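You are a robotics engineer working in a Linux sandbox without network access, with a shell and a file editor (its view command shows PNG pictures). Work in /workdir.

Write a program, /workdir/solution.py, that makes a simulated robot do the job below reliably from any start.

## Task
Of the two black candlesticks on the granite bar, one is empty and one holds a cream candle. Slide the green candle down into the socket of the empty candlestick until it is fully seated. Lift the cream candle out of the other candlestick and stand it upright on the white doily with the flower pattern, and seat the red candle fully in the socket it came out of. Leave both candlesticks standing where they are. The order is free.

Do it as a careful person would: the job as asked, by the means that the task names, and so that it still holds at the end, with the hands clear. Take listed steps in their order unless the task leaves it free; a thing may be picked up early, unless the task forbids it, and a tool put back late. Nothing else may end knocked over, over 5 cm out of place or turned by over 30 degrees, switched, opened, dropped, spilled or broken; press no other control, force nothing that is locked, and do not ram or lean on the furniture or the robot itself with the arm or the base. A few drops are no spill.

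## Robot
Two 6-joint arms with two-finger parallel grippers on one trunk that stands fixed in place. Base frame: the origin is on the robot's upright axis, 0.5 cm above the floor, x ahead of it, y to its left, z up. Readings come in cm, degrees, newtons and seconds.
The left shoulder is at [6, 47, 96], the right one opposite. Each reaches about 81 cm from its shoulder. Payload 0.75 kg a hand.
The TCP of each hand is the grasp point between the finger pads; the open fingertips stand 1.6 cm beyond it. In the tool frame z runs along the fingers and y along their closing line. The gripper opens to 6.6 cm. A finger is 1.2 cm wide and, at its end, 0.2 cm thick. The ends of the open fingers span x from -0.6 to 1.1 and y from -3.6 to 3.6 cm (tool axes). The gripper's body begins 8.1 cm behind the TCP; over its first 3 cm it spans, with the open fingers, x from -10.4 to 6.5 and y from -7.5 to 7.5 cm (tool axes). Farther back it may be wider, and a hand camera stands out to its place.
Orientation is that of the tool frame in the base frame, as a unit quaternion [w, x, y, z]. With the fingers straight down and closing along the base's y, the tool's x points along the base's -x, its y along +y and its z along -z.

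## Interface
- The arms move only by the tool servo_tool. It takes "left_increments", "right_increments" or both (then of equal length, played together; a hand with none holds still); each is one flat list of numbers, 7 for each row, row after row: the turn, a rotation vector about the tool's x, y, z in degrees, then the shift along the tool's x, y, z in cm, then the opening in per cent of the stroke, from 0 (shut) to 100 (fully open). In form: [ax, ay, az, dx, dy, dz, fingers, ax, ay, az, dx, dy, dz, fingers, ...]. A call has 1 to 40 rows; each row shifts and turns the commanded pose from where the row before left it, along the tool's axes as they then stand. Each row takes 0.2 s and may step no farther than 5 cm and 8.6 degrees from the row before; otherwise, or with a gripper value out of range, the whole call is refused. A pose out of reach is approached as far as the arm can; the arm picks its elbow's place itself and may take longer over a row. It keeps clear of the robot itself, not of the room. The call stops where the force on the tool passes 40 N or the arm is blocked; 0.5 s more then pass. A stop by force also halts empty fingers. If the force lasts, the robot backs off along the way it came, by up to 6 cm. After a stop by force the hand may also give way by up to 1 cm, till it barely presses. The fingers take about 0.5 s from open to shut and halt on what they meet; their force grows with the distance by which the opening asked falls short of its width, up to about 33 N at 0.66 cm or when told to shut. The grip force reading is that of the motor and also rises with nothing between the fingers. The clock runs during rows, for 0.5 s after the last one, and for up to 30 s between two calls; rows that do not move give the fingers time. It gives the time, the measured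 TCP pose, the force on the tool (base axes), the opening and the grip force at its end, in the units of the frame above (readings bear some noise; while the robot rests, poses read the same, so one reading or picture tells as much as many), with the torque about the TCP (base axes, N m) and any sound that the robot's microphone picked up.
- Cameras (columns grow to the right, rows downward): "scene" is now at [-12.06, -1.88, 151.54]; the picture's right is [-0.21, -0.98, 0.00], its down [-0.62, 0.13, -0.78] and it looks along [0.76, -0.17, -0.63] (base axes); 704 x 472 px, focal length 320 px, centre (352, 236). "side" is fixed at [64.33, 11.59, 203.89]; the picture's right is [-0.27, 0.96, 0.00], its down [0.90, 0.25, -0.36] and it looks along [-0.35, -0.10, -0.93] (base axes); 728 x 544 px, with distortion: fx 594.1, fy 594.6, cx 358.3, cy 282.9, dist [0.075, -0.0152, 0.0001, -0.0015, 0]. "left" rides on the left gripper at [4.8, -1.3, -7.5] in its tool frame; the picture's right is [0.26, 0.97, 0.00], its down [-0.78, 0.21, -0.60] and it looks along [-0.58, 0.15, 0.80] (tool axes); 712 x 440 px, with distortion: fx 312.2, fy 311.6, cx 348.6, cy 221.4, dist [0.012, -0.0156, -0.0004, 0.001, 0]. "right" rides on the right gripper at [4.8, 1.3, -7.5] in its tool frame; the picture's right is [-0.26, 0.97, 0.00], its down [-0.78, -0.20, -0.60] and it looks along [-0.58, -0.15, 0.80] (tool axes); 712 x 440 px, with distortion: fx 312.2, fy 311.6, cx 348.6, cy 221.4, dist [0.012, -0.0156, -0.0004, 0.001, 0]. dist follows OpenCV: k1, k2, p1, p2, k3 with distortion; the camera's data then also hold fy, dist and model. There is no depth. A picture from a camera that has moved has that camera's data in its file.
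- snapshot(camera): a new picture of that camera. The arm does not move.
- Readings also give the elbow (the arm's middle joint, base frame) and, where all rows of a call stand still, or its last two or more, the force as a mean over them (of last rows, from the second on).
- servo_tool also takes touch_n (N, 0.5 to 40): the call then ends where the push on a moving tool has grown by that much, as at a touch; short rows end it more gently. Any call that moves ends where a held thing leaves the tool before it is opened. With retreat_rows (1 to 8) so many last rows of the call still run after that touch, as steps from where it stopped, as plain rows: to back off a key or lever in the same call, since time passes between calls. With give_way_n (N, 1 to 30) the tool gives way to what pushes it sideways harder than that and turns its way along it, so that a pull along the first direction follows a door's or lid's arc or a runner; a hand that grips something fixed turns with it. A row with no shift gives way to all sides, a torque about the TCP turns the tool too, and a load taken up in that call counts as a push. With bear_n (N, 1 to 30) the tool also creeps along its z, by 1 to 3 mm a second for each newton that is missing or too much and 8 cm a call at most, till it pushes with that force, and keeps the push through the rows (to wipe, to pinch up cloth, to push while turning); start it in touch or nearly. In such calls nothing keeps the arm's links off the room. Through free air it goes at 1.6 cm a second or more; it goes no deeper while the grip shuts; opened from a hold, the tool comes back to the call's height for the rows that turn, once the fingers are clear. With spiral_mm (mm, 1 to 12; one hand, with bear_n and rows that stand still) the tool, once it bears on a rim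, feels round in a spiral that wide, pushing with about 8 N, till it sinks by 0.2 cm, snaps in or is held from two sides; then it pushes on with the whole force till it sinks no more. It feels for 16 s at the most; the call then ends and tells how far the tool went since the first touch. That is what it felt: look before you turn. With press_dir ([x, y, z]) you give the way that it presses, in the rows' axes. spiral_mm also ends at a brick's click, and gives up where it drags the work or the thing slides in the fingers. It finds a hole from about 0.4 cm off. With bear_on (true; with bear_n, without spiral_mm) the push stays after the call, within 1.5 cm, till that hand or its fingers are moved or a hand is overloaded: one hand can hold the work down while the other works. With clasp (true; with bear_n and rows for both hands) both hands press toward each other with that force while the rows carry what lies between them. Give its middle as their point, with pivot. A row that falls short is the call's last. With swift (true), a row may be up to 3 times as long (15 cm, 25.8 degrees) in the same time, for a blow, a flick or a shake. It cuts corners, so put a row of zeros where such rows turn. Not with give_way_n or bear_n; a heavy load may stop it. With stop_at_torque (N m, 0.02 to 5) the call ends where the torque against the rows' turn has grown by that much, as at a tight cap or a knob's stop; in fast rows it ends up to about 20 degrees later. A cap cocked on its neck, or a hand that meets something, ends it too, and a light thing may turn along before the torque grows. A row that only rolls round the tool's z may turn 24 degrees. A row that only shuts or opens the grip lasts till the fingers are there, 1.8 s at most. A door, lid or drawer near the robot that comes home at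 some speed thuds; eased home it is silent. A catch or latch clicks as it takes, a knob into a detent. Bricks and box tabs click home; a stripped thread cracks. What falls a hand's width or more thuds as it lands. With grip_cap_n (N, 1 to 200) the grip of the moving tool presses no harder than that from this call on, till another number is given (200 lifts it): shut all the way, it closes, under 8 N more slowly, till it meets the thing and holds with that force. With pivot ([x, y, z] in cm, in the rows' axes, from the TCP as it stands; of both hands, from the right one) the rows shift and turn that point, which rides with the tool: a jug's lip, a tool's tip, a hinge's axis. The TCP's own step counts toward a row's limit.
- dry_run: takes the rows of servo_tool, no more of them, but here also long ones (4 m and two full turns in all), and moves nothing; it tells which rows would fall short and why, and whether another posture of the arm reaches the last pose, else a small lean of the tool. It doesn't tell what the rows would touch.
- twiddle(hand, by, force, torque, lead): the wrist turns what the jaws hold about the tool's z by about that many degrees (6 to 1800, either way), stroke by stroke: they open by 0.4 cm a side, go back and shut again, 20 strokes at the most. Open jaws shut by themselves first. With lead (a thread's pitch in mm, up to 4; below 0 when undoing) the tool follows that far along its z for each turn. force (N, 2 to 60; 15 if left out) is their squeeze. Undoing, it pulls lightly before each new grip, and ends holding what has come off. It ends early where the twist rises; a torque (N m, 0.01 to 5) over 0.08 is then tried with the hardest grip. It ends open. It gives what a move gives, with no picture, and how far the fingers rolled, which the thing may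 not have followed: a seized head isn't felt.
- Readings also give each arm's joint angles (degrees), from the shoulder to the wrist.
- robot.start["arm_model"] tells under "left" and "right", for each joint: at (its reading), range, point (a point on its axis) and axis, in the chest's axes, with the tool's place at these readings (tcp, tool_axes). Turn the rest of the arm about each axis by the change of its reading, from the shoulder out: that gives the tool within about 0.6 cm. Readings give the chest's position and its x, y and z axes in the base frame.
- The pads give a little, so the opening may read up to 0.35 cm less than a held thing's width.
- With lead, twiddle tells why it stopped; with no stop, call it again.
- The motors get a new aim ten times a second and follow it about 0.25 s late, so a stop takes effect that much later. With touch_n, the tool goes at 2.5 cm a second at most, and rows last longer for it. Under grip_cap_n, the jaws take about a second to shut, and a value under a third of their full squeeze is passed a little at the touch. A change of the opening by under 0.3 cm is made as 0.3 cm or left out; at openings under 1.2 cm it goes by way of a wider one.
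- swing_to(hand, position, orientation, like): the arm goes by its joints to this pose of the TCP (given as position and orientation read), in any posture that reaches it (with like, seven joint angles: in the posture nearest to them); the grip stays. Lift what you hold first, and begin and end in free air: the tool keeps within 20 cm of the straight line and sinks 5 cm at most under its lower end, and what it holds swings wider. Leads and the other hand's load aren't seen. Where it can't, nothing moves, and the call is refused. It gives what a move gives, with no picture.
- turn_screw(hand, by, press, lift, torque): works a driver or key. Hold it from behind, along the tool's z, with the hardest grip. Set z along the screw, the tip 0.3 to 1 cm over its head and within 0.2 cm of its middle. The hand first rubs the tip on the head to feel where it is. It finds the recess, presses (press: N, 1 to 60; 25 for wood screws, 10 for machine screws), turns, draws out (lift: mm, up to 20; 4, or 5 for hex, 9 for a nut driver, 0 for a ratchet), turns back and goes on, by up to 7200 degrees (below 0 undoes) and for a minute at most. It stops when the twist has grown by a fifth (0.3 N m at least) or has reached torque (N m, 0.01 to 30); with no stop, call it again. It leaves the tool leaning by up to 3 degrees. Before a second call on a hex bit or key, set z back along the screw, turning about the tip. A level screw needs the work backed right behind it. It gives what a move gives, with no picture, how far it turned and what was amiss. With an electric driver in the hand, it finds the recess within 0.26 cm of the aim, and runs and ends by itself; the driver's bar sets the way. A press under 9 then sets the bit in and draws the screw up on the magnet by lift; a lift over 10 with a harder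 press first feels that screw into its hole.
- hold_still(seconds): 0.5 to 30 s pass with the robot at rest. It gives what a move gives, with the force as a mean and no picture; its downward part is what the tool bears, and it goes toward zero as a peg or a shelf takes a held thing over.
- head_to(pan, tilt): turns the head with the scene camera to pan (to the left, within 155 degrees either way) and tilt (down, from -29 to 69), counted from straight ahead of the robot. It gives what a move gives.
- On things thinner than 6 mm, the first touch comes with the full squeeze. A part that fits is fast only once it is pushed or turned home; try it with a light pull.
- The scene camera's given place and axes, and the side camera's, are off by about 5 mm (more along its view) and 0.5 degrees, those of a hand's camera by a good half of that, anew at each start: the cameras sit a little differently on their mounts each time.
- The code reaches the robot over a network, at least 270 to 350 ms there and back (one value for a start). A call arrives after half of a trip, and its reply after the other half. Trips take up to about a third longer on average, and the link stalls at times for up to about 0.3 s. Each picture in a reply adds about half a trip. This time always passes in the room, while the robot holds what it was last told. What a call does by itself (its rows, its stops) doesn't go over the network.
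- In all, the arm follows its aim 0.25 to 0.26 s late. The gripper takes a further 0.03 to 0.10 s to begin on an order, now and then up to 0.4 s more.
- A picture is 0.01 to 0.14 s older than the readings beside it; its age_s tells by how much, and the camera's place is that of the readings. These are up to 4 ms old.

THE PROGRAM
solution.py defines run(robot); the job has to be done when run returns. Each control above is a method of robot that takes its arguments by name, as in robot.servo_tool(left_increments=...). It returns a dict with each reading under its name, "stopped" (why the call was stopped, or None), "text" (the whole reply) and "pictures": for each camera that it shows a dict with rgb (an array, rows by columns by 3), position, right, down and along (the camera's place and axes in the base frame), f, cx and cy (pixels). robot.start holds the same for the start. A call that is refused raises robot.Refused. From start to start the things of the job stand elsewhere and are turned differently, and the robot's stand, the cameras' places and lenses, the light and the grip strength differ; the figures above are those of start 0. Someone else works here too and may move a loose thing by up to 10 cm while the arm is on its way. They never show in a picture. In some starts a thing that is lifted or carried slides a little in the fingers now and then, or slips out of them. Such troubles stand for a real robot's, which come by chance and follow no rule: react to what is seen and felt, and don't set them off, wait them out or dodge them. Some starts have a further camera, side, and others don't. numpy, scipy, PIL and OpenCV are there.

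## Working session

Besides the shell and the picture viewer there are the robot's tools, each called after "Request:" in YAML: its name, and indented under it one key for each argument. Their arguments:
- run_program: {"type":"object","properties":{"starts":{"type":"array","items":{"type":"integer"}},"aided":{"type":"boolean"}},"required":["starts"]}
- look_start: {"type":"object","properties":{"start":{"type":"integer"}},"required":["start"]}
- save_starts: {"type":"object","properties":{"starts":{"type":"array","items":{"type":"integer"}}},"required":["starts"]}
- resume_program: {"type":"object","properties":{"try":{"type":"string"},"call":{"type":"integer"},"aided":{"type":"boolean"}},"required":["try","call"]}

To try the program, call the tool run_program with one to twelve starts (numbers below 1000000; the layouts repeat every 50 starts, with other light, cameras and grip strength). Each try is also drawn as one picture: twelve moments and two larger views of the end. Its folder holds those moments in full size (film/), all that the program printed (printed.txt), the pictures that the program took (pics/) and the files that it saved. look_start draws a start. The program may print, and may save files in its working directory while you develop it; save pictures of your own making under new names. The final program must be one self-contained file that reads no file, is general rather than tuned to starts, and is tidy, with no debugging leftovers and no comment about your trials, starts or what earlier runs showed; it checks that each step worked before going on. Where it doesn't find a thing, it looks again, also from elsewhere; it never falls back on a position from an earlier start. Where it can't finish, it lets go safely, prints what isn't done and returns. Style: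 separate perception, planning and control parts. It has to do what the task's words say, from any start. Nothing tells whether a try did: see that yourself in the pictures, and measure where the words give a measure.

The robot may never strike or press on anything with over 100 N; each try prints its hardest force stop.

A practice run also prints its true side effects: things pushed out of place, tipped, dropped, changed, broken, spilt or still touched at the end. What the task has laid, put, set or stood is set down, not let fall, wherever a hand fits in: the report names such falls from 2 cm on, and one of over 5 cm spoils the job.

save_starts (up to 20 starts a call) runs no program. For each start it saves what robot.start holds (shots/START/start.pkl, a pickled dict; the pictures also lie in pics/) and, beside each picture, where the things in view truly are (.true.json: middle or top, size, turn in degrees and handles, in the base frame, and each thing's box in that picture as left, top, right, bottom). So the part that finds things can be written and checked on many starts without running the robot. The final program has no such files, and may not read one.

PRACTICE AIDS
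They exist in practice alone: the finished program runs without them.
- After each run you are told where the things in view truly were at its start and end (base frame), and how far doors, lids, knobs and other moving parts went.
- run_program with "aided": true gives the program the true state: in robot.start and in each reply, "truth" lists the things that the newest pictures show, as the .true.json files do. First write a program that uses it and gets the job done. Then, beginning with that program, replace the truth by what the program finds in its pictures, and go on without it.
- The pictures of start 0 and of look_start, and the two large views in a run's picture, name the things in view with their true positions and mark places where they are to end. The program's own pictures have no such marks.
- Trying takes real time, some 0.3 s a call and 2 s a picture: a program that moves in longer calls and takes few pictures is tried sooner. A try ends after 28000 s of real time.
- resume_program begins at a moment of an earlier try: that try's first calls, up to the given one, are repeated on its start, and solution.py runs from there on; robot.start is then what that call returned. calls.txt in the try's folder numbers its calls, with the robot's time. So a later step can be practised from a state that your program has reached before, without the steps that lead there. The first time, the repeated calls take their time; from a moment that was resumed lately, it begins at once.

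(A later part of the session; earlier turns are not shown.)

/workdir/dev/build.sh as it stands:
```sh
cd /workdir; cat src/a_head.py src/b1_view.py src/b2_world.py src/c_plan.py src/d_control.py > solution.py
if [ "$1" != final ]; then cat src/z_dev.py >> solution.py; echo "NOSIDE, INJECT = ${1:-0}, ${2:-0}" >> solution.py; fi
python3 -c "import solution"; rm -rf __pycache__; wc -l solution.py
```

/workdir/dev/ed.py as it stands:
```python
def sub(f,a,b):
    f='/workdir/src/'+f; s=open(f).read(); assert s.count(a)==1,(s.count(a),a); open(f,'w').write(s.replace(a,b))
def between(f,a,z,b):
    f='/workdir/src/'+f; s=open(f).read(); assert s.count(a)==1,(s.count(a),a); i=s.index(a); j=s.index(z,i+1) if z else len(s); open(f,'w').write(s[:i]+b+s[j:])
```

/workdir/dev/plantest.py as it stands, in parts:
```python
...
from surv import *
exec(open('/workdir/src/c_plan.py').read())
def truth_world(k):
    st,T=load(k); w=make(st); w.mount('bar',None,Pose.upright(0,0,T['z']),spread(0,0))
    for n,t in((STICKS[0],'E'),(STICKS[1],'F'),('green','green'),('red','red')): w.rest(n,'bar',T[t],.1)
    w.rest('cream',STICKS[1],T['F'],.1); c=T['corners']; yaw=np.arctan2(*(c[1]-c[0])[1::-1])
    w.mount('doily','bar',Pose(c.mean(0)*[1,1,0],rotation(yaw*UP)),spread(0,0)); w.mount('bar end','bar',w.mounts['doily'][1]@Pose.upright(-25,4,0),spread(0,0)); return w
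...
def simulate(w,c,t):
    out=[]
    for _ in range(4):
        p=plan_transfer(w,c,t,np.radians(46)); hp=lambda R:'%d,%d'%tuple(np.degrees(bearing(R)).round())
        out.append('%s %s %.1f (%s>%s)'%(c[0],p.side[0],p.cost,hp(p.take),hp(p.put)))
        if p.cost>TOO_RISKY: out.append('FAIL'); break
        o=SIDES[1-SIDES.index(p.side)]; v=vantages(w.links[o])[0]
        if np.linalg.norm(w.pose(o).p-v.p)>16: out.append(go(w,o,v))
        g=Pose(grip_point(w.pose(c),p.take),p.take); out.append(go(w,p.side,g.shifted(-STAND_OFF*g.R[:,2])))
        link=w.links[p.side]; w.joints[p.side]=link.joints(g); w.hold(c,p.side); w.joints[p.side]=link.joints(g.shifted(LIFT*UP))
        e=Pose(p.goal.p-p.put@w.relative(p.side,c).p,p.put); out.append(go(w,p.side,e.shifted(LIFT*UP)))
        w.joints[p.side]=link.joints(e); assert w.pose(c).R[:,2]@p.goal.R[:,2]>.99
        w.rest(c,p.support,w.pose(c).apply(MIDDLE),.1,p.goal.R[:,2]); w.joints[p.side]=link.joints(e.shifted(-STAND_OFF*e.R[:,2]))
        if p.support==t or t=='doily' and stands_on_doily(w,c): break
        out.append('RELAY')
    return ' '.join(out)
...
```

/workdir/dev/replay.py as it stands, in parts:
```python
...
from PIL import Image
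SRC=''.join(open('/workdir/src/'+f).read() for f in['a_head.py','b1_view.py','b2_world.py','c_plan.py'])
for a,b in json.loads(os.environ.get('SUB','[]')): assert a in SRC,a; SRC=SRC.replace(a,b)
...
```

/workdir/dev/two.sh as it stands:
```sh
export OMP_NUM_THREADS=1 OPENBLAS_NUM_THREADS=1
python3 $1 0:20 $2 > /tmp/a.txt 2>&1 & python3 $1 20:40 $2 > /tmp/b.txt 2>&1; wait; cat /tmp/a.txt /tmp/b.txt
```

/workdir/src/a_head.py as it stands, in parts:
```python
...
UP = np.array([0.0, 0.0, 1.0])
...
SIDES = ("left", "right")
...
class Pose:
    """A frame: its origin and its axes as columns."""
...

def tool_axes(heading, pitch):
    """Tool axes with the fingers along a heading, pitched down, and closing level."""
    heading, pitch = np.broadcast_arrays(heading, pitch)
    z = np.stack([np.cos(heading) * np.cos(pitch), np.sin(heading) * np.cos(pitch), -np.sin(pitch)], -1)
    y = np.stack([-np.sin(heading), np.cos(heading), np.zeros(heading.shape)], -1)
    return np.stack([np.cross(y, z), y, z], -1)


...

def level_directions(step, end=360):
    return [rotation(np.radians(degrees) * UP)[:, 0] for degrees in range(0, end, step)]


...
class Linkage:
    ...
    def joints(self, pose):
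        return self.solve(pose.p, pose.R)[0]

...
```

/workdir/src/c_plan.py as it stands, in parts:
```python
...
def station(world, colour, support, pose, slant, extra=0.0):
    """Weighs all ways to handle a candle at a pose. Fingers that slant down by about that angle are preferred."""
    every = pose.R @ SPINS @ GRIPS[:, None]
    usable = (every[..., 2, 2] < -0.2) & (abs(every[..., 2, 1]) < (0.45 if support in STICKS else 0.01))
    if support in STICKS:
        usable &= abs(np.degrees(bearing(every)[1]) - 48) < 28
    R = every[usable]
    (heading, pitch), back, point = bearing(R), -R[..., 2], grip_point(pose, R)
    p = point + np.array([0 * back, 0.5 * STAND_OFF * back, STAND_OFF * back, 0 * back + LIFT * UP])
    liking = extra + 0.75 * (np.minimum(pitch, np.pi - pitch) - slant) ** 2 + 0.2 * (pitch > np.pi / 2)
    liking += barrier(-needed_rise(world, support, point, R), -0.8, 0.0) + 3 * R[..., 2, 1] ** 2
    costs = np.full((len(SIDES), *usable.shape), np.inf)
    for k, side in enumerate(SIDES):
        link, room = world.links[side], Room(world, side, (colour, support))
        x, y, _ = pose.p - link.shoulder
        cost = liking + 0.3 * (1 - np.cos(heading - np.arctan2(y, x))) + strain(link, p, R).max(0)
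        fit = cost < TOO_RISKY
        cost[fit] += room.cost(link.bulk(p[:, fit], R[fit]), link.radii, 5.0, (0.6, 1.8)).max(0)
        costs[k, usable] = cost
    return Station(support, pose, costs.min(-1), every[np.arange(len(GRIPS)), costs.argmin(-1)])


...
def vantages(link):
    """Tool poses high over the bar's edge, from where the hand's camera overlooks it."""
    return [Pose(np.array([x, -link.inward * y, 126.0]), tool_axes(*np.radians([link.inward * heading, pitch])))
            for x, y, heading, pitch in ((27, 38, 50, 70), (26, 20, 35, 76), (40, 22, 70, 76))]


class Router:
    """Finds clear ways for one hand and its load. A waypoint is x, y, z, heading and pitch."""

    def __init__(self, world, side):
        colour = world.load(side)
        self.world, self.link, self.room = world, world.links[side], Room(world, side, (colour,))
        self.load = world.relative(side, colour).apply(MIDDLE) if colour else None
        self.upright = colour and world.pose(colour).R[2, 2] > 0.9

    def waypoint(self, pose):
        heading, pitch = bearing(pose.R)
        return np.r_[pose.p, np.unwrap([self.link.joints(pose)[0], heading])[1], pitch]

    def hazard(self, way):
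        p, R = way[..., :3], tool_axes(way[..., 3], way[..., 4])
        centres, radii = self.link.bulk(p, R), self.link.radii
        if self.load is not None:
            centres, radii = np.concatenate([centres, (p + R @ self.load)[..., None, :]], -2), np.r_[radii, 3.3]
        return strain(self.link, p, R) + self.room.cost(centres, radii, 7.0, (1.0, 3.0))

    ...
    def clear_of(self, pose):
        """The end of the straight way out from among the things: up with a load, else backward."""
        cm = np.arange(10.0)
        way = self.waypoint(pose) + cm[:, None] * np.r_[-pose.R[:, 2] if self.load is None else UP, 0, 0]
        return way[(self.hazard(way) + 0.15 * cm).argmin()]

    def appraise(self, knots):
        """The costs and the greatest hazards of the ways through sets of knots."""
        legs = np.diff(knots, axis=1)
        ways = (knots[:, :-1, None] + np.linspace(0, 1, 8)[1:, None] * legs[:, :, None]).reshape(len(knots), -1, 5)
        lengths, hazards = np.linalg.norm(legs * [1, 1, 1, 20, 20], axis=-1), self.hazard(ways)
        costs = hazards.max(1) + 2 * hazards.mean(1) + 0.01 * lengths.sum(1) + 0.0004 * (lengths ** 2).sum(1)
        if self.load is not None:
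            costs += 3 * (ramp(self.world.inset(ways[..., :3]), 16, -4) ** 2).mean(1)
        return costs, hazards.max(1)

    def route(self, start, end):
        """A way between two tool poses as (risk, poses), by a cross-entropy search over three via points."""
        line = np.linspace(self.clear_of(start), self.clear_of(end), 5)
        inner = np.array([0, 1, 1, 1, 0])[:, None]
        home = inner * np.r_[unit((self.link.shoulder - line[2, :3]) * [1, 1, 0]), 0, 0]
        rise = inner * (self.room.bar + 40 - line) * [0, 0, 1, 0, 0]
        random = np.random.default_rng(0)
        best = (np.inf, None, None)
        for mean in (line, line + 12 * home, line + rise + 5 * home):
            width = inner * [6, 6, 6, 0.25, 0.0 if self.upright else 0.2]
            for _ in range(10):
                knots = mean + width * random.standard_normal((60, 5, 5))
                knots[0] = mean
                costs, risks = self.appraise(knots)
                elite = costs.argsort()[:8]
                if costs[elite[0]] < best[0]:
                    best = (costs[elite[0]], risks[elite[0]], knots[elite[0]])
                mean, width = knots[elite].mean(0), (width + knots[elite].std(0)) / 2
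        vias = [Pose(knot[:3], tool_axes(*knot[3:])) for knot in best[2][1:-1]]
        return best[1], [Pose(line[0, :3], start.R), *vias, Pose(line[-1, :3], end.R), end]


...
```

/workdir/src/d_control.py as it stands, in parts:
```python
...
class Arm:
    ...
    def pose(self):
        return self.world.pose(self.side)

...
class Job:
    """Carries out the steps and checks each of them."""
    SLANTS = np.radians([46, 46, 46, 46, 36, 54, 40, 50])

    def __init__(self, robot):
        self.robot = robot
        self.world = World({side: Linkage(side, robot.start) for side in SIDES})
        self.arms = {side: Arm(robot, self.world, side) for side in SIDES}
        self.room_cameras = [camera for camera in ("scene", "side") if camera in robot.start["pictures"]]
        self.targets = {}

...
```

```bash
cd /workdir/dev && python3 - <<'E'
from ed import *
H,V,W,P,C='a_head.py','b1_view.py','b2_world.py','c_plan.py','d_control.py'
between(H,'def tool_axes(','def level_directions','''def tool_axes(heading, pitch, roll=0.0):
    """Tool axes with the fingers along a heading and pitched down, their closing line rolled off the level."""
    heading, pitch, roll = (angle[..., None] for angle in np.broadcast_arrays(heading, pitch, roll))
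    ahead = np.cos(heading) * [1, 0, 0] + np.sin(heading) * [0, 1, 0]
    y = np.cos(roll) * np.cross(UP, ahead) + np.sin(roll) * UP
    z = np.cos(pitch) * ahead - np.sin(pitch) * np.cross(ahead, y)
    return np.stack([np.cross(y, z), y, z], -1)


def bearing(R):
    """The heading, the pitch and the roll of tool axes."""
    return np.arctan2(-R[..., 0, 1], R[..., 1, 1]), np.arctan2(-R[..., 2, 2], -R[..., 2, 0]), np.arcsin(R[..., 2, 1])


''')
sub(H,'np.arcsin(R[..., 2, 1])','np.arcsin(R[..., 2, 1].clip(-1, 1))')
sub(H,'''    return np.arctan2(-R[..., 0, 1], R[..., 1, 1]), np.arctan2(-R[..., 2, 2], -R[..., 2, 0]), np.arcsin(R[..., 2, 1].clip(-1, 1))
''','''    return (np.arctan2(-R[..., 0, 1], R[..., 1, 1]), np.arctan2(-R[..., 2, 2], -R[..., 2, 0]),
            np.arcsin(np.clip(R[..., 2, 1], -1, 1)))
''')
sub(P,'(heading, pitch), back, point = bearing(R)','(heading, pitch, roll), back, point = bearing(R)')
sub(P,'3 * R[..., 2, 1] ** 2','3 * roll ** 2')
sub(P,'A waypoint is x, y, z, heading and pitch.','A waypoint is x, y, z, heading, pitch and roll.')
sub(P,'''        heading, pitch = bearing(pose.R)
        return np.r_[pose.p, np.unwrap([self.link.joints(pose)[0], heading])[1], pitch]''','''        heading, pitch, roll = bearing(pose.R)
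        return np.r_[pose.p, np.unwrap([self.link.joints(pose)[0], heading])[1], pitch, roll]''')
sub(P,'tool_axes(way[..., 3], way[..., 4])','tool_axes(way[..., 3], way[..., 4], way[..., 5])')
sub(P,'else UP, 0, 0]','else UP, 0, 0, 0]')
sub(P,'reshape(len(knots), -1, 5)','reshape(len(knots), -1, 6)')
sub(P,'[1, 1, 1, 20, 20]','[1, 1, 1, 20, 20, 20]')
sub(P,'* [1, 1, 0]), 0, 0]','* [1, 1, 0]), 0, 0, 0]')
sub(P,'[0, 0, 1, 0, 0]','[0, 0, 1, 0, 0, 0]')
sub(P,'0.0 if self.upright else 0.2]','0.0 if self.upright else 0.2, 0.0]')
sub(P,'(60, 5, 5)','(60, 5, 6)')
sub(C,'np.radians([46, 46, 46, 46, 36, 54, 40, 50])','np.radians([46, 46, 38, 46, 54, 46, 34, 50, 42, 46])')
E
cd ..; sed -i "s/'%d,%d'%tuple(np.degrees(bearing(R)).round())/'%d,%d'%tuple(np.degrees(bearing(R)[:2]).round())/" dev/plantest.py
cat > dev/vant.py <<'E'
import sys; sys.path.insert(0,'/workdir/dev')
from plantest import *
for k in eval('np.r_[%s]'%sys.argv[1]):
    w=truth_world(k); out=[]
    for s in SIDES:
        ro=Router(w,s); link=w.links[s]
        V=vantages(link)+[Pose(np.array([x,-link.inward*y,z]),tool_axes(*np.radians([link.inward*h,p]))) for x,y,z,h,p in((40,34,126,75,72),(40,30,127,75,70))]
        out+=['%5.1f'%ro.hazard(ro.waypoint(v)) for v in V]+['|']
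    print(k,*out)
E
bash dev/two.sh dev/vant.py; bash dev/two.sh dev/plantest.py plain | cut -c1-150
```

```text
0   0.0   0.8 104.8  31.0  53.8 |   0.0   0.8 104.8  31.0  54.0 |
1   0.0   0.8 104.8  31.1  54.1 |   0.0   0.8 104.9  31.1  54.2 |
2   0.0   0.8 104.8  30.9  53.7 |   0.0   0.8 104.8  30.9  53.8 |
3   0.0   0.8 104.6  30.6  53.1 |   0.0   0.8 104.7  30.8  53.5 |
4   0.0   0.8 104.8  31.0  54.0 |   0.0   0.8 104.7  30.8  53.5 |
5   0.0   0.8 105.1  31.6  55.3 |   0.0   0.8 105.2  31.8  55.8 |
6   0.0   0.8 104.5  30.4  52.7 |   0.0   0.8 104.6  30.6  53.0 |
7   0.0   0.8 104.8  30.9  53.5 |   0.0   0.8 104.7  30.6  53.1 |
8   0.0   0.8 105.0  31.3  54.7 |   0.0   0.8 104.9  31.2  54.3 |
9   0.0   0.8 104.9  31.1  54.1 |   0.0   0.8 104.7  30.7  53.2 |
10   0.0   0.8 105.0  31.4  54.9 |   0.0   0.8 105.1  31.5  55.0 |
11   0.0   0.8 104.8  31.0  53.6 |   0.0   0.8 104.8  31.0  53.9 |
12   0.0   0.8 105.0  31.3  54.4 |   0.0   0.8 104.8  30.9  53.7 |
13   0.0   0.8 104.8  31.0  54.0 |   0.0   0.8 104.7  30.9  53.9 |
14   0.0   0.8 105.0  31.3  54.8 |   0.0   0.8 104.9  31.2  54.3 |
15   0.0   0.8 104.9  31.1  54.3 |   0.0   0.8 104.9  31.2  54.4 |
16   0.0   0.8 104.9  31.2  54.5 |   0.0   0.8 104.8  30.9  53.8 |
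17   0.0   0.8 104.9  31.1  54.2 |   0.0   0.8 104.8  30.9  53.6 |
18   0.0   0.8 104.9  31.1  54.0 |   0.0   0.8 105.0  31.3  54.6 |
19   0.0   0.8 104.8  31.0  53.7 |   0.0   0.8 104.8  30.9  53.6 |
20   0.0   0.8 105.0  31.3  54.6 |   0.0   0.8 104.8  31.1  54.1 |
21   0.0   0.8 104.9  31.1  54.1 |   0.0   0.8 104.9  31.2  54.4 |
22   0.0   0.8 104.8  31.0  53.9 |   0.0   0.8 104.7  30.8  53.6 |
23   0.0   0.8 104.7  30.8  53.3 |   0.0   0.8 104.8  31.0  53.8 |
24   0.0   0.8 104.8  31.0  54.2 |   0.0   0.8 104.7  30.9  53.8 |
25   0.0   0.8 104.5  30.5  52.8 |   0.0   0.8 104.7  30.8  53.5 |
26   0.0   0.8 104.8  31.0  53.9 |   0.0   0.8 104.9  31.2  54.5 |
27   0.0   0.8 104.7  30.8  53.6 |   0.0   0.8 104.8  30.9  53.9 |
28   0.0   0.8 104.8  31.1  54.1 |   0.0   0.8 104.7  30.8  53.6 |
29   0.0   0.8 104.9  31.1  54.1 |   0.0   0.8 105.0  31.4  54.8 |
30   0.0   0.8 105.0  31.4  54.7 |   0.0   0.8 104.9  31.2  54.4 |
31   0.0   0.8 105.1  31.6  55.2 |   0.0   0.8 105.1  31.6  55.3 |
32   0.0   0.8 104.9  31.1  54.0 |   0.0   0.8 104.9  31.1  54.2 |
33   0.0   0.8 105.0  31.2  54.5 |   0.0   0.8 104.7  30.9  53.5 |
34   0.0   0.8 105.1  31.6  55.2 |   0.0   0.8 105.1  31.6  55.3 |
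35   0.0   0.8 104.7  30.8  53.3 |   0.0   0.8 104.6  30.6  53.1 |
36   0.0   0.8 104.8  31.0  53.9 |   0.0   0.8 104.8  31.0  53.8 |
37   0.0   0.8 105.0  31.5  55.0 |   0.0   0.8 105.0  31.4  54.8 |
38   0.0   0.8 105.0  31.3  54.3 |   0.0   0.8 105.1  31.5  55.2 |
39   0.0   0.8 105.0  31.3  54.6 |   0.0   0.8 104.8  30.9  53.6 |
0 c r 0.4 (48,38>36,38) 0.2 0.1/i5 | g l 0.1 (-24,38>-36,38) 0.0 0.2 0.4/i10 | r r 0.0 (48,50>48,50) 0.0 0.1 0.1/i5 3s
1 c r 0.4 (42,38>30,38) 0.2 0.1/i11 | g l 0.8 (-36,38>-36,38) 0.0 0.3 0.7/i9 | r r 0.1 (60,46>42,46) 0.0 0.2 0.1/i7 3s
2 c r 0.5 (48,38>48,38) 0.2 0.1/i10 | g l 0.1 (-18,38>-30,38) 0.0 0.2 0.8/i9 | r r 0.0 (54,46>48,46) 0.0 0.2 0.2/i7 3s
3 c r 0.2 (54,46>24,46) 0.2 0.2/i9 | g l 1.4 (-66,30>-36,30) 0.0 0.2 0.8/i10 | r r 0.0 (54,50>54,50) 0.0 0.1 0.6/i7 3s
4 c r 0.1 (54,50>66,50) 0.1 0.1/i8 | g l 0.2 (-78,34>-42,34) 0.0 0.2 0.6/i8 | r r 0.0 (54,46>54,46) 0.0 0.2 0.1/i7 3s
5 c r 0.0 (54,50>42,50) 0.2 0.0/i11 | g l 0.7 (-90,26>-42,26) 0.0 0.1 1.5/i8 | r r 0.0 (60,42>54,42) 0.0 0.2 0.1/i7 3s
6 c r 0.2 (60,38>42,38) 0.2 0.2/i6 | g l 0.2 (-66,30>-36,30) 0.0 0.0 0.6/i11 | r r 0.0 (12,42>60,42) 0.0 0.2 0.8/i6 3s
7 c r 0.2 (54,42>36,42) 0.2 0.2/i8 | g l 0.0 (-36,42>-30,42) 0.0 0.2 0.6/i4 | r r 0.0 (60,46>54,46) 0.0 0.2 0.4/i6 3s
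8 c r 0.2 (54,42>30,42) 0.2 0.2/i8 | g l 0.0 (-78,46>-42,46) 0.0 0.2 0.3/i9 | r r 0.0 (60,46>54,46) 0.0 0.2 0.6/i6 3s
9 c r 0.1 (60,42>72,42) 0.2 0.5/i6 | g l 0.1 (-60,42>-42,42) 0.0 0.2 0.5/i2 | r r 0.0 (66,42>60,42) 0.0 0.2 0.7/i7 3s
10 c r 0.2 (54,46>30,46) 0.2 0.0/i7 | g l 0.0 (-36,46>-36,46) 0.0 0.2 0.1/i7 | r r 0.0 (54,50>54,50) 0.0 0.1 0.1/i7 3s
11 c r 0.3 (54,38>30,38) 0.2 0.1/i6 | g l 0.1 (-30,38>-42,38) 0.0 0.2 0.4/i8 | r r 0.0 (42,50>54,50) 0.0 0.1 0.1/i6 3s
12 c r 0.2 (54,42>30,42) 0.2 0.1/i8 | g l 0.4 (-18,42>-42,42) 0.0 0.2 0.5/i5 | r r 0.0 (48,50>54,50) 0.0 0.1 0.3/i7 3s
13 c r 0.1 (48,50>66,50) 0.1 0.1/i9 | g l 0.0 (-36,46>-48,46) 0.0 0.2 0.3/i5 | r r 0.0 (54,46>48,46) 0.0 0.2 0.1/i7 3s
14 c r 0.5 (48,38>30,38) 0.2 0.2/i9 | g l 0.1 (-24,38>-36,38) 0.0 0.2 0.6/i10 | r r 0.0 (48,50>48,50) 0.0 0.1 0.2/i7 3s
15 c r 0.0 (54,50>42,50) 0.1 0.2/i9 | g r 1.7 (-12,26>42,26) 0.3 2.2/i1 | r r 0.0 (6,46>54,46) 0.2 0.1/i7 3s
16 c r 0.1 (66,46>48,46) 0.2 0.2/i6 | g l 0.9 (-96,42>-36,42) 0.0 0.5 0.9/i8 | r r 0.0 (54,50>66,50) 0.0 0.1 0.7/i6 3s
17 c r 0.1 (48,50>42,50) 0.1 0.4/i8 | g r 2.9 (0,26>66,26) 0.1 2.4/i8 | r r 0.0 (48,50>48,50) 0.1 0.7/i7 3s
18 c r 0.1 (54,46>42,46) 0.2 0.1/i9 | g l 0.2 (-12,30>-30,30) 0.0 0.0 0.7/i8 | r r 0.0 (54,46>54,46) 0.0 0.2 0.1/i7 3s
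19 c r 0.3 (42,38>42,38) 0.2 0.1/i8 | g l 0.9 (-78,26>-30,26) 0.0 0.1 1.7/i11 | r r 0.0 (48,46>42,46) 0.0 0.2 0.7/i6 3s
20 c r 0.2 (54,38>42,38) 0.2 0.5/i9 | g l 0.3 (-72,34>-30,34) 0.0 0.2 0.6/i10 | r r 0.1 (6,38>54,38) 0.0 0.2 0.7/i7 3s
21 c r 0.4 (48,38>48,38) 0.2 0.0/i9 | g l 0.1 (-30,38>-36,38) 0.0 0.2 0.8/i11 | r r 0.0 (54,46>48,46) 0.0 0.2 0.3/i6 3s
22 c r 0.2 (36,42>30,42) 0.2 0.0/i11 | g l 0.1 (-36,38>-42,38) 0.0 0.2 0.9/i9 | r r 0.0 (54,46>36,46) 0.0 0.2 0.1/i7 3s
23 c r 0.2 (48,46>24,46) 0.2 0.5/i7 | g l 0.1 (-30,42>-36,42) 0.0 0.2 0.6/i8 | r r 0.0 (54,46>48,46) 0.0 0.2 0.7/i7 3s
24 c r 0.8 (60,26>60,26) 0.1 0.8/i6 | g l 0.0 (-36,46>-30,46) 0.0 0.2 0.1/i4 | r l 0.4 (-6,34>-36,34) 0.3 0.3/i-1 2s
25 c r 0.3 (54,34>42,34) 0.2 0.4/i9 | g l 0.0 (-84,46>-30,46) 0.0 0.2 0.1/i6 | r r 0.1 (60,34>54,34) 0.0 0.2 0.7/i7 3s
26 c r 0.2 (54,46>30,46) 0.2 0.5/i6 | g l 0.0 (-36,46>-42,46) 0.0 0.2 0.1/i6 | r r 0.0 (60,46>54,46) 0.0 0.2 0.6/i7 3s
27 c r 0.1 (48,42>42,42) 0.2 0.4/i10 | g l 1.1 (-84,26>-42,26) 0.0 0.1 2.2/i4 | r r 0.0 (6,42>48,42) 0.0 0.2 0.7/i7 3s
28 c r 0.3 (60,38>42,38) 0.2 0.1/i9 | g l 0.3 (-84,46>-30,46) 0.0 0.2 0.7/i9 | r r 0.0 (12,46>60,46) 0.0 0.2 0.8/i7 3s
29 c r 0.1 (54,50>48,50) 0.1 0.1/i10 | g l 2.2 (-66,46>-42,46) 0.0 0.4 1.4/i8 | r r 0.0 (54,50>54,50) 0.0 0.1 0.1/i7 3s
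30 c r 0.1 (54,46>72,46) 0.2 0.2/i8 | g l 0.0 (-84,46>-36,46) 0.0 0.2 0.2/i7 | r r 0.0 (60,50>54,50) 0.0 0.1 0.7/i7 3s
31 c r 0.2 (54,42>36,42) 0.2 0.0/i7 | g l 0.0 (-30,46>-42,46) 0.0 0.2 0.1/i10 | r r 0.0 (54,50>54,50) 0.0 0.1 0.1/i7 3s
32 c r 0.2 (60,46>30,46) 0.2 0.1/i5 | g l 0.1 (-78,34>-30,34) 0.0 0.2 0.7/i9 | r r 0.0 (54,50>60,50) 0.0 0.1 0.1/i5 3s
33 c r 0.2 (48,42>30,42) 0.2 0.0/i10 | g l 0.1 (-42,38>-36,38) 0.0 0.2 0.4/i4 | r r 0.0 (54,46>48,46) 0.0 0.2 0.1/i7 3s
34 c r 0.3 (42,38>42,38) 0.2 0.0/i8 | g l 0.3 (-78,30>-42,30) 0.0 0.0 1.0/i7 | r r 0.0 (48,46>42,46) 0.0 0.2 0.8/i5 3s
35 c r 0.3 (48,38>36,38) 0.2 0.1/i10 | g l 0.1 (-36,34>-30,34) 0.0 0.2 0.8/i7 | r r 0.0 (54,42>48,42) 0.0 0.2 0.4/i7 3s
36 c r 0.2 (54,42>30,42) 0.2 0.3/i9 | g l 0.1 (-66,38>-30,38) 0.0 0.2 0.7/i10 | r r 0.0 (60,42>54,42) 0.0 0.2 0.4/i7 3s
37 c r 0.2 (48,42>30,42) 0.2 0.5/i5 | g l 0.2 (-24,34>-24,34) 0.0 0.1 0.4/i9 | r r 0.0 (60,42>48,42) 0.0 0.2 0.7/i7 3s
38 c r 0.2 (60,38>42,38) 0.2 0.1/i6 | g l 0.0 (-24,46>-36,46) 0.0 0.2 0.1/i8 | r r 0.0 (54,50>60,50) 0.0 0.1 0.6/i5 3s
39 c r 0.1 (54,46>72,46) 0.2 0.2/i9 | g l 0.0 (-24,42>-36,42) 0.0 0.2 0.6/i13 | r r 0.0 (60,46>54,46) 0.0 0.2 0.2/i7 3s
```

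```bash
cd /workdir && sed -i 's/for x,y,z,h,p in.*/for x,y,z,h,p in((42,40,126,60,60),(46,40,126,65,58),(48,42,126,65,55),(44,42,126,70,62),(46,40,126,55,55))]/' dev/vant.py && python3 dev/vant.py 0:40:5
```

```text
0   0.0   0.8 104.8   0.0   0.6   1.9  10.2   0.0 |   0.0   0.8 104.8   0.0   0.6   1.9  10.2   0.0 |
5   0.0   0.8 105.1   0.0   0.7   2.2  10.8   0.0 |   0.0   0.8 105.2   0.7   6.5  24.7  22.5   2.8 |
10   0.0   0.8 105.0   0.0   0.6   2.1  10.6   0.0 |   0.0   0.8 105.1   0.0   0.6   2.1  10.6   0.0 |
15   0.0   0.8 104.9   0.0   0.6   2.0  10.3   0.0 |   0.0   0.8 104.9   0.2   1.2  11.4  11.3   0.5 |
20   0.0   0.8 105.0   0.0   0.6   2.0  10.5   0.0 |   0.0   0.8 104.8   0.0   0.6   1.9  10.2   0.0 |
25   0.0   0.8 104.5   0.0   0.6   1.7   9.7   0.0 |   0.0   0.8 104.7   0.0   0.6   1.8  10.0   0.0 |
30   0.0   0.8 105.0   0.0   0.6   2.0  10.6   0.0 |   0.0   0.8 104.9   0.0   1.2  10.1  10.9   0.5 |
35   0.0   0.8 104.7   0.0   0.6   1.8  10.1   0.0 |   0.0   0.8 104.6   0.0   0.6   1.7   9.8   0.0 |
```

```bash
cd /workdir/dev && python3 - <<'E'
from ed import *
sub('c_plan.py','(40, 22, 70, 76)','(44, 40, 57, 58)')
E
cd ..; bash dev/two.sh dev/surv.py scene | cut -c1-170; bash dev/build.sh 1
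```

```text
 0 fi 0.9 se 0.8 cr 0.8 gr 0.7 re XXX do 1.6 [-27.   1.] yaw 1 z -0.23 3s
 1 fi 1.0 se 1.1 cr 1.1 gr 1.0 re 1.1 do 1.4 [-28.   1.] yaw 1 z 0.26 2s
 2 fi 0.5 se 0.5 cr 0.5 gr 0.5 re 0.6 do 0.9 [-27.   1.] yaw 3 z 0.09 2s
 3 fi 0.8 se 0.8 cr 0.8 gr 0.9 re 0.9 do 1.4 [-27.   2.] yaw 2 z 0.59 3s
 4 fi 0.8 se 0.9 cr 0.8 gr 0.8 re 0.8 do 0.9 [-27.   0.] yaw 3 z -0.02 3s
 5 fi 0.7 se 0.7 cr 0.7 gr 0.7 re 0.7 do 1.4 [-27.   1.] yaw 2 z 0.01 2s
 6 fi 0.3 se 0.1 cr 0.1 gr 0.3 re 0.2 do 0.4 [-26.   2.] yaw 1 z 0.63 2s
 7 fi 1.0 se 1.3 cr 1.0 gr 1.1 re 1.1 do 1.6 [-26.   1.] yaw 1 z 0.77 2s
 8 fi 0.6 se 0.6 cr 0.6 gr 0.5 re 0.7 do 0.6 [-27.   1.] yaw 2 z 1.10 3s
 9 fi 1.0 se 1.0 cr 1.0 gr 1.1 re 1.0 do 0.6 [-26.   1.] yaw 3 z -0.26 3s
10 fi 1.3 se 1.5 cr 1.3 gr 1.3 re 1.5 do 1.9 [-27.   2.] yaw 2 z -0.01 3s
11 fi 0.9 se 0.7 cr 0.7 gr 0.9 re 0.9 do 0.7 [-27.   2.] yaw 2 z 0.57 2s
12 fi 1.0 se 1.1 cr 1.0 gr 1.0 re 1.2 do 1.4 [-27.   2.] yaw 1 z 0.07 3s
13 fi 0.1 se 0.1 cr 0.1 gr 0.1 re 0.3 do 0.1 [-26.   1.] yaw 3 z -0.32 3s
14 fi 0.9 se 0.8 cr 0.8 gr 0.9 re 1.1 do 1.9 [-28.   1.] yaw 1 z 0.18 3s
15 fi 0.8 se 0.8 cr 0.8 gr 0.9 re 0.9 do 0.4 [-26.   2.] yaw 1 z 0.61 3s
16 fi 1.8 se 1.6 cr 1.6 gr 1.7 re 1.8 do 1.8 [-26.   1.] yaw 2 z 0.76 3s
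17 fi 1.9 se 1.7 cr 1.7 gr 1.6 re 1.7 do 2.3 [-26.   3.] yaw 1 z 0.79 2s
18 fi 1.0 se 0.9 cr 0.9 gr 1.0 re 1.2 do 1.7 [-26.   2.] yaw 2 z -0.61 3s
19 fi 0.4 se 0.8 cr 0.4 gr 0.6 re 0.6 do 0.5 [-26.   2.] yaw 1 z 0.48 3s
20 fi 0.9 se 0.7 cr 0.7 gr 0.8 re 0.9 do 1.1 [-26.   1.] yaw 2 z -0.36 3s
21 fi 0.9 se 0.9 cr 0.9 gr 0.9 re 0.9 do 1.0 [-27.   1.] yaw 2 z -0.04 3s
22 fi 0.4 se 0.5 cr 0.4 gr 0.4 re 0.5 do 0.6 [-28.   0.] yaw 2 z -0.16 3s
23 fi 0.7 se 0.9 cr 0.8 gr 0.7 re 0.9 do 1.6 [-27.   2.] yaw 3 z -0.29 3s
24 fi 0.3 se 0.3 cr 0.3 gr 0.2 re 0.5 do 0.2 [-26.   3.] yaw 0 z 0.56 3s
25 fi 0.4 se 0.4 cr 0.4 gr 0.5 re 0.5 do 1.1 [-28.   2.] yaw 1 z 0.20 3s
26 fi 0.8 se 0.8 cr 0.8 gr 0.9 re 1.1 do 1.8 [-27.   2.] yaw 1 z -0.02 3s
27 fi 1.0 se 0.7 cr 0.7 gr 0.8 re 0.7 do 1.2 [-26.   1.] yaw 2 z -0.07 2s
28 fi 0.8 se 0.7 cr 0.7 gr 0.9 re 0.8 do 0.8 [-27.   1.] yaw 1 z -0.55 2s
29 fi 0.6 se 0.5 cr 0.6 gr 0.6 re 0.8 do 1.1 [-27.   1.] yaw 1 z -0.75 3s
30 fi 1.4 se 1.2 cr 1.2 gr 1.2 re 1.4 do 1.6 [-26.   3.] yaw 0 z 0.43 3s
31 fi 0.9 se 0.6 cr 0.6 gr 0.7 re 0.7 do 1.5 [-27.   2.] yaw 1 z -0.31 2s
32 fi 1.3 se 0.8 cr 0.8 gr 1.1 re 1.0 do 2.1 [-28.   2.] yaw 1 z -0.06 3s
33 fi 0.7 se 0.6 cr 0.6 gr 0.6 re 0.9 do 1.0 [-26.   2.] yaw 2 z 0.01 2s
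34 fi 1.5 se 1.7 cr 1.5 gr 1.6 re 1.7 do 2.2 [-28.   3.] yaw 0 z 0.43 3s
35 fi 0.7 se 0.6 cr 0.6 gr 0.5 re 0.7 do 1.3 [-27.   1.] yaw 2 z -0.36 3s
36 fi 0.4 se 0.4 cr 0.4 gr 0.3 re 0.5 do 0.6 [-26.   1.] yaw 1 z 0.03 3s
37 fi 0.6 se 0.8 cr 0.6 gr 0.7 re 0.8 do 0.5 [-26.   3.] yaw 0 z 0.07 2s
38 fi 0.2 se 0.3 cr 0.3 gr 0.3 re 0.1 do 0.3 [-27.  -0.] yaw 2 z -0.29 2s
39 fi 0.2 se 0.3 cr 0.2 gr 0.3 re 0.1 do 0.2 [-26.   2.] yaw 1 z 0.50 3s
1554 solution.py
```

Request:
run_program:
  starts: [30,31,32,33,34,35]
  aided: true

```text
start 30: the program ran to its end; ended at 276 s after 141 calls; force stops 0; side effects: none; picture: runs/018_start30/film.png
truly, at the start (base frame, cm): votive candle middle [29.4, 7.4, 90.1], turned 146.0 degrees; candlestick socket top [46.0, 18.9, 112.5], turned -147.0 degrees; votive candle middle [35.0, -2.6, 115.3], turned -50.0 degrees; lace doily middle [60.0, -13.8, 87.4], its own corners [[35.9, -9.4, 87.4], [62.3, -37.0, 87.5], [83.1, -18.4, 87.4], [56.7, 9.2, 87.4]], 100% lying open; votive candle middle [45.4, -13.4, 90.1], turned -50.0 degrees; candlestick socket top [35.0, -2.6, 112.5], turned -50.0 degrees; souvenir magnet middle [46.9, -62.7, 118.1], turned -140.0 degrees; flower magnet middle [35.4, -72.2, 117.4], turned -140.0 degrees; village magnet middle [47.7, -62.0, 127.7], turned -140.0 degrees; village magnet middle [53.9, -56.9, 122.8], turned -140.0 degrees; round magnet middle [41.4, -67.0, 133.2], turned -140.0 degrees; village magnet middle [46.9, -62.6, 134.8], turned -140.0 degrees; village magnet middle [52.7, -57.6, 132.0], turned -140.0 degrees; flower magnet middle [35.4, -72.2, 132.2], turned -140.0 degrees; village magnet middle [54.4, -56.2, 138.6], turned -140.0 degrees; candlestick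 middle [46.0, 18.9, 100.6], turned -147.0 degrees
truly, at the end (base frame, cm): votive candle middle [46.0, 19.0, 115.3], turned -169.0 degrees; candlestick socket top [46.0, 18.9, 112.5], turned -147.0 degrees; votive candle middle [60.4, -14.4, 90.1], turned -50.0 degrees; lace doily middle [60.0, -13.8, 87.4], its own corners [[35.9, -9.4, 87.4], [62.3, -37.0, 87.5], [83.1, -18.4, 87.4], [56.7, 9.2, 87.4]], 100% lying open; votive candle middle [35.3, -2.8, 115.3], turned -57.0 degrees; candlestick socket top [35.2, -2.6, 112.5], turned -49.0 degrees; village magnet middle [47.7, -62.0, 127.7], turned -140.0 degrees; round magnet middle [41.5, -66.9, 122.6], turned -140.0 degrees; souvenir magnet middle [46.9, -62.7, 118.1], turned -140.0 degrees; village magnet middle [46.9, -62.6, 134.8], turned -140.0 degrees; village magnet middle [52.7, -57.6, 132.0], turned -140.0 degrees; village magnet middle [53.9, -56.9, 122.8], turned -140.0 degrees; round magnet middle [41.4, -67.0, 133.2], turned -140.0 degrees; flower magnet middle [35.6, -72.0, 123.2], turned -140.0 degrees; village magnet middle [54.4, -56.2, 138.6], turned -140.0 degrees; flower magnet middle [35.4, -72.2, 132.2], turned -140.0 degrees
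[15] Setback: stopped in row 6 (right hand): the held thing left the tool; the commanded pose is now the measured one
[35] Setback: stopped in row 5 (right hand): the held thing left the tool; the commanded pose is now the measured one
[74] Setback: the green candle isn't as planned for
[141] Done: the green and red candles are seated and the cream one stands on the doily.
[141] end t=274 cpu=44

start 31: the program ran to its end; ended at 198 s after 102 calls; force stops 0; side effects: none; picture: runs/018_start31/film.png
truly, at the start (base frame, cm): votive candle middle [32.4, 8.4, 89.5], turned 14.0 degrees; candlestick socket top [45.1, 15.0, 111.9], turned 10.0 degrees; votive candle middle [33.6, -5.7, 114.7], turned 147.0 degrees; lace doily middle [64.6, -11.4, 86.8], its own corners [[40.1, -11.1, 86.8], [70.7, -33.9, 86.9], [88.1, -12.1, 86.8], [57.6, 10.7, 86.8]], 100% lying open; votive candle middle [50.2, -13.5, 89.5], turned -41.0 degrees; candlestick socket top [33.6, -5.7, 111.9], turned 147.0 degrees; round magnet middle [55.0, -66.8, 122.0], turned -131.0 degrees; flower magnet middle [49.9, -73.0, 116.8], turned -131.0 degrees; souvenir magnet middle [59.7, -61.8, 117.5], turned -131.0 degrees; village magnet middle [60.3, -61.0, 127.1], turned -131.0 degrees; round magnet middle [54.9, -66.9, 132.6], turned -131.0 degrees; flower magnet middle [49.9, -73.1, 131.6], turned -131.0 degrees; village magnet middle [65.6, -54.9, 122.2], turned -131.0 degrees; village magnet middle [59.7, -61.7, 134.2], turned -131.0 degrees; village magnet middle [64.6, -55.8, 131.4], turned -131.0 degrees; candlestick middle [45.1, 15.0, 100.0], turned 10.0 degrees
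truly, at the end (base frame, cm): votive candle middle [45.0, 15.1, 114.7], turned 2.0 degrees; candlestick socket top [45.1, 15.0, 111.9], turned 10.0 degrees; votive candle middle [69.2, -13.8, 89.5], turned 135.0 degrees; lace doily middle [64.6, -11.4, 86.8], its own corners [[40.1, -11.1, 86.8], [70.7, -33.9, 86.9], [88.1, -12.1, 86.8], [57.6, 10.7, 86.8]], 100% lying open; votive candle middle [33.6, -5.8, 114.7], turned -42.0 degrees; candlestick socket top [33.6, -5.7, 111.9], turned 147.0 degrees; candlestick middle [45.1, 15.0, 100.0], turned 10.0 degrees; round magnet middle [55.0, -66.8, 122.0], turned -131.0 degrees; village magnet middle [60.3, -61.0, 127.1], turned -131.0 degrees; round magnet middle [54.9, -66.9, 132.6], turned -131.0 degrees; village magnet middle [59.7, -61.7, 134.2], turned -131.0 degrees; souvenir magnet middle [59.7, -61.8, 117.5], turned -131.0 degrees; flower magnet middle [50.1, -72.8, 122.6], turned -131.0 degrees; village magnet middle [64.6, -55.8, 131.4], turned -131.0 degrees; flower magnet middle [49.9, -73.1, 131.6], turned -131.0 degrees; village magnet middle [65.6, -54.9, 122.2], turned -131.0 degrees
[102] Done: the green and red candles are seated and the cream one stands on the doily.
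[102] end t=196 cpu=26

start 32: the program ran to its end; ended at 303 s after 153 calls; force stops 0; side effects: none; picture: runs/018_start32/film.png
truly, at the start (base frame, cm): votive candle middle [40.1, 4.2, 89.1], turned -91.0 degrees; candlestick socket top [58.5, 15.5, 111.5], turned -131.0 degrees; votive candle middle [31.8, -6.6, 114.3], turned 128.0 degrees; lace doily middle [66.0, -15.5, 86.4], its own corners [[41.5, -14.1, 86.4], [71.1, -38.2, 86.5], [89.4, -17.3, 86.4], [59.9, 6.9, 86.4]], 100% lying open; votive candle middle [51.5, -16.9, 89.1], turned -43.0 degrees; candlestick socket top [31.8, -6.6, 111.5], turned 128.0 degrees; round magnet middle [54.0, -70.5, 121.6], turned -133.0 degrees; souvenir magnet middle [58.8, -65.6, 117.1], turned -133.0 degrees; flower magnet middle [48.6, -76.4, 116.4], turned -133.0 degrees; flower magnet middle [48.8, -76.2, 122.2], turned -133.0 degrees; village magnet middle [59.5, -64.9, 126.7], turned -133.0 degrees; round magnet middle [53.9, -70.5, 132.2], turned -133.0 degrees; village magnet middle [65.1, -59.0, 121.8], turned -133.0 degrees; village magnet middle [58.9, -65.6, 133.8], turned -133.0 degrees; village magnet middle [64.0, -59.9, 131.0], turned -133.0 degrees; village magnet middle [65.5, -58.3, 137.6], turned -133.0 degrees
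truly, at the end (base frame, cm): votive candle middle [58.5, 15.6, 114.3], turned -94.0 degrees; candlestick socket top [58.5, 15.5, 111.5], turned -131.0 degrees; votive candle middle [67.8, -15.2, 89.1], turned -143.0 degrees; lace doily middle [66.0, -15.5, 86.4], its own corners [[41.5, -14.1, 86.4], [71.1, -38.2, 86.5], [89.4, -17.3, 86.4], [59.9, 6.9, 86.4]], 100% lying open; votive candle middle [31.7, -6.7, 114.3], turned -38.0 degrees; candlestick socket top [31.8, -6.6, 111.5], turned 128.0 degrees; village magnet middle [59.5, -64.9, 126.7], turned -133.0 degrees; round magnet middle [54.0, -70.5, 121.6], turned -133.0 degrees; candlestick middle [31.8, -6.6, 99.6], turned 128.0 degrees; village magnet middle [58.9, -65.6, 133.8], turned -133.0 degrees; souvenir magnet middle [58.8, -65.6, 117.1], turned -133.0 degrees; village magnet middle [64.0, -59.9, 131.0], turned -133.0 degrees; village magnet middle [65.1, -59.0, 121.8], turned -133.0 degrees; flower magnet middle [48.8, -76.2, 122.2], turned -133.0 degrees; flower magnet middle [48.6, -76.4, 116.4], turned -133.0 degrees; village magnet middle [65.5, -58.3, 137.6], turned -133.0 degrees
[18] Setback: stopped in row 5 (right hand): the held thing left the tool; the commanded pose is now the measured one
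[84] Setback: the green candle isn't as planned for
[153] Done: the green and red candles are seated and the cream one stands on the doily.
[153] end t=301 cpu=40

start 33: the program ran to its end; ended at 221 s after 120 calls; force stops 0; side effects: none; picture: runs/018_start33/film.png
truly, at the start (base frame, cm): votive candle middle [30.4, -6.4, 89.9], turned 10.0 degrees; candlestick socket top [51.7, 11.4, 112.3], turned 174.0 degrees; votive candle middle [40.8, -9.5, 115.1], turned -42.0 degrees; lace doily middle [67.1, -17.0, 87.2], its own corners [[42.6, -16.2, 87.2], [72.8, -39.6, 87.3], [90.6, -18.2, 87.2], [60.5, 5.2, 87.2]], 100% lying open; votive candle middle [52.6, -18.8, 90.0], turned -42.0 degrees; candlestick socket top [40.8, -9.5, 112.3], turned -42.0 degrees; souvenir magnet middle [61.2, -67.3, 117.9], turned -132.0 degrees; village magnet middle [61.9, -66.5, 127.5], turned -132.0 degrees; village magnet middle [67.3, -60.5, 122.7], turned -132.0 degrees; round magnet middle [56.4, -72.3, 133.0], turned -132.0 degrees; round magnet middle [46.2, -83.6, 123.6], turned -132.0 degrees; flower magnet middle [51.2, -78.4, 132.0], turned -132.0 degrees; village magnet middle [61.2, -67.2, 134.6], turned -132.0 degrees; village magnet middle [66.2, -61.4, 131.9], turned -132.0 degrees; round magnet middle [42.7, -87.6, 118.5], turned -132.0 degrees; candlestick middle [40.8, -9.5, 100.5], turned -42.0 degrees
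truly, at the end (base frame, cm): votive candle middle [51.8, 11.5, 115.1], turned 44.0 degrees; candlestick socket top [51.7, 11.4, 112.3], turned 174.0 degrees; votive candle middle [70.0, -18.9, 90.0], turned -62.0 degrees; lace doily middle [67.1, -17.0, 87.2], its own corners [[42.6, -16.2, 87.2], [72.8, -39.6, 87.3], [90.6, -18.2, 87.2], [60.5, 5.2, 87.2]], 100% lying open; votive candle middle [40.8, -9.6, 115.1], turned -44.0 degrees; candlestick socket top [40.8, -9.5, 112.3], turned -42.0 degrees; candlestick middle [40.8, -9.5, 100.5], turned -42.0 degrees; candlestick middle [51.7, 11.4, 100.5], turned 174.0 degrees
[41] Setback: the green candle isn't as planned for
[120] Done: the green and red candles are seated and the cream one stands on the doily.
[120] end t=220 cpu=31

start 34: the program ran to its end; ended at 215 s after 114 calls; force stops 0; side effects: none; picture: runs/018_start34/film.png
truly, at the start (base frame, cm): votive candle middle [41.1, 5.2, 89.4], turned 23.0 degrees; candlestick socket top [55.0, 5.9, 111.8], turned 52.0 degrees; votive candle middle [46.9, -8.9, 114.6], turned -50.0 degrees; lace doily middle [71.9, -20.2, 86.7], its own corners [[47.8, -15.7, 86.7], [74.2, -43.3, 86.8], [94.9, -24.7, 86.7], [68.6, 2.8, 86.7]], 100% lying open; votive candle middle [57.3, -19.8, 89.4], turned -50.0 degrees; candlestick socket top [46.9, -8.9, 111.8], turned -50.0 degrees; flower magnet middle [47.2, -78.5, 116.7], turned -140.0 degrees; souvenir magnet middle [58.7, -69.0, 117.4], turned -140.0 degrees; flower magnet middle [47.5, -78.3, 122.5], turned -140.0 degrees; village magnet middle [59.5, -68.3, 127.0], turned -140.0 degrees; round magnet middle [41.5, -83.0, 123.0], turned -140.0 degrees; round magnet middle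 [53.2, -73.3, 132.5], turned -140.0 degrees; flower magnet middle [47.2, -78.5, 131.5], turned -140.0 degrees; village magnet middle [65.7, -63.2, 122.2], turned -140.0 degrees; round magnet middle [37.4, -86.3, 118.0], turned -140.0 degrees; village magnet middle [58.7, -68.9, 134.1], turned -140.0 degrees
truly, at the end (base frame, cm): votive candle middle [55.0, 6.1, 114.6], turned 66.0 degrees; candlestick socket top [55.0, 5.9, 111.8], turned 52.0 degrees; votive candle middle [73.9, -25.7, 89.4], turned -53.0 degrees; lace doily middle [71.9, -20.2, 86.7], its own corners [[47.8, -15.7, 86.7], [74.2, -43.3, 86.8], [94.9, -24.7, 86.7], [68.6, 2.8, 86.7]], 100% lying open; votive candle middle [46.9, -8.9, 114.6], turned -62.0 degrees; candlestick socket top [46.9, -8.9, 111.8], turned -50.0 degrees; village magnet middle [59.5, -68.3, 127.0], turned -140.0 degrees
[114] Done: the green and red candles are seated and the cream one stands on the doily.
[114] end t=214 cpu=30

start 35: the program ran to its end; ended at 251 s after 130 calls; force stops 0; side effects: none; picture: runs/018_start35/film.png
truly, at the start (base frame, cm): votive candle middle [33.6, 4.2, 90.5], turned 14.0 degrees; candlestick socket top [59.4, 18.0, 112.9], turned -4.0 degrees; votive candle middle [42.4, -5.5, 115.7], turned 54.0 degrees; lace doily middle [68.6, -15.8, 87.8], its own corners [[44.1, -15.1, 87.8], [74.3, -38.4, 87.9], [92.1, -16.9, 87.8], [61.8, 6.4, 87.8]], 100% lying open; votive candle middle [54.1, -17.6, 90.6], turned -42.0 degrees; candlestick socket top [42.4, -5.5, 112.9], turned 54.0 degrees; souvenir magnet middle [62.9, -66.1, 118.5], turned -132.0 degrees; village magnet middle [63.6, -65.3, 128.1], turned -132.0 degrees; village magnet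 middle [68.9, -59.3, 123.3], turned -132.0 degrees; village magnet middle [67.9, -60.2, 132.5], turned -132.0 degrees; candlestick middle [59.4, 18.0, 101.0], turned -4.0 degrees
truly, at the end (base frame, cm): votive candle middle [59.4, 18.0, 115.7], turned 8.0 degrees; candlestick socket top [59.4, 18.0, 112.9], turned -4.0 degrees; votive candle middle [71.7, -19.2, 90.6], turned 38.0 degrees; lace doily middle [68.6, -15.8, 87.8], its own corners [[44.1, -15.1, 87.8], [74.3, -38.4, 87.9], [92.1, -16.9, 87.8], [61.8, 6.4, 87.8]], 100% lying open; votive candle middle [42.3, -5.5, 115.7], turned -50.0 degrees; candlestick socket top [42.4, -5.5, 112.9], turned 54.0 degrees; candlestick middle [42.4, -5.5, 101.1], turned 54.0 degrees
[20] Setback: stopped in row 5 (right hand): the held thing left the tool; the commanded pose is now the measured one
[130] Done: the green and red candles are seated and the cream one stands on the doily.
[130] end t=250 cpu=37
```

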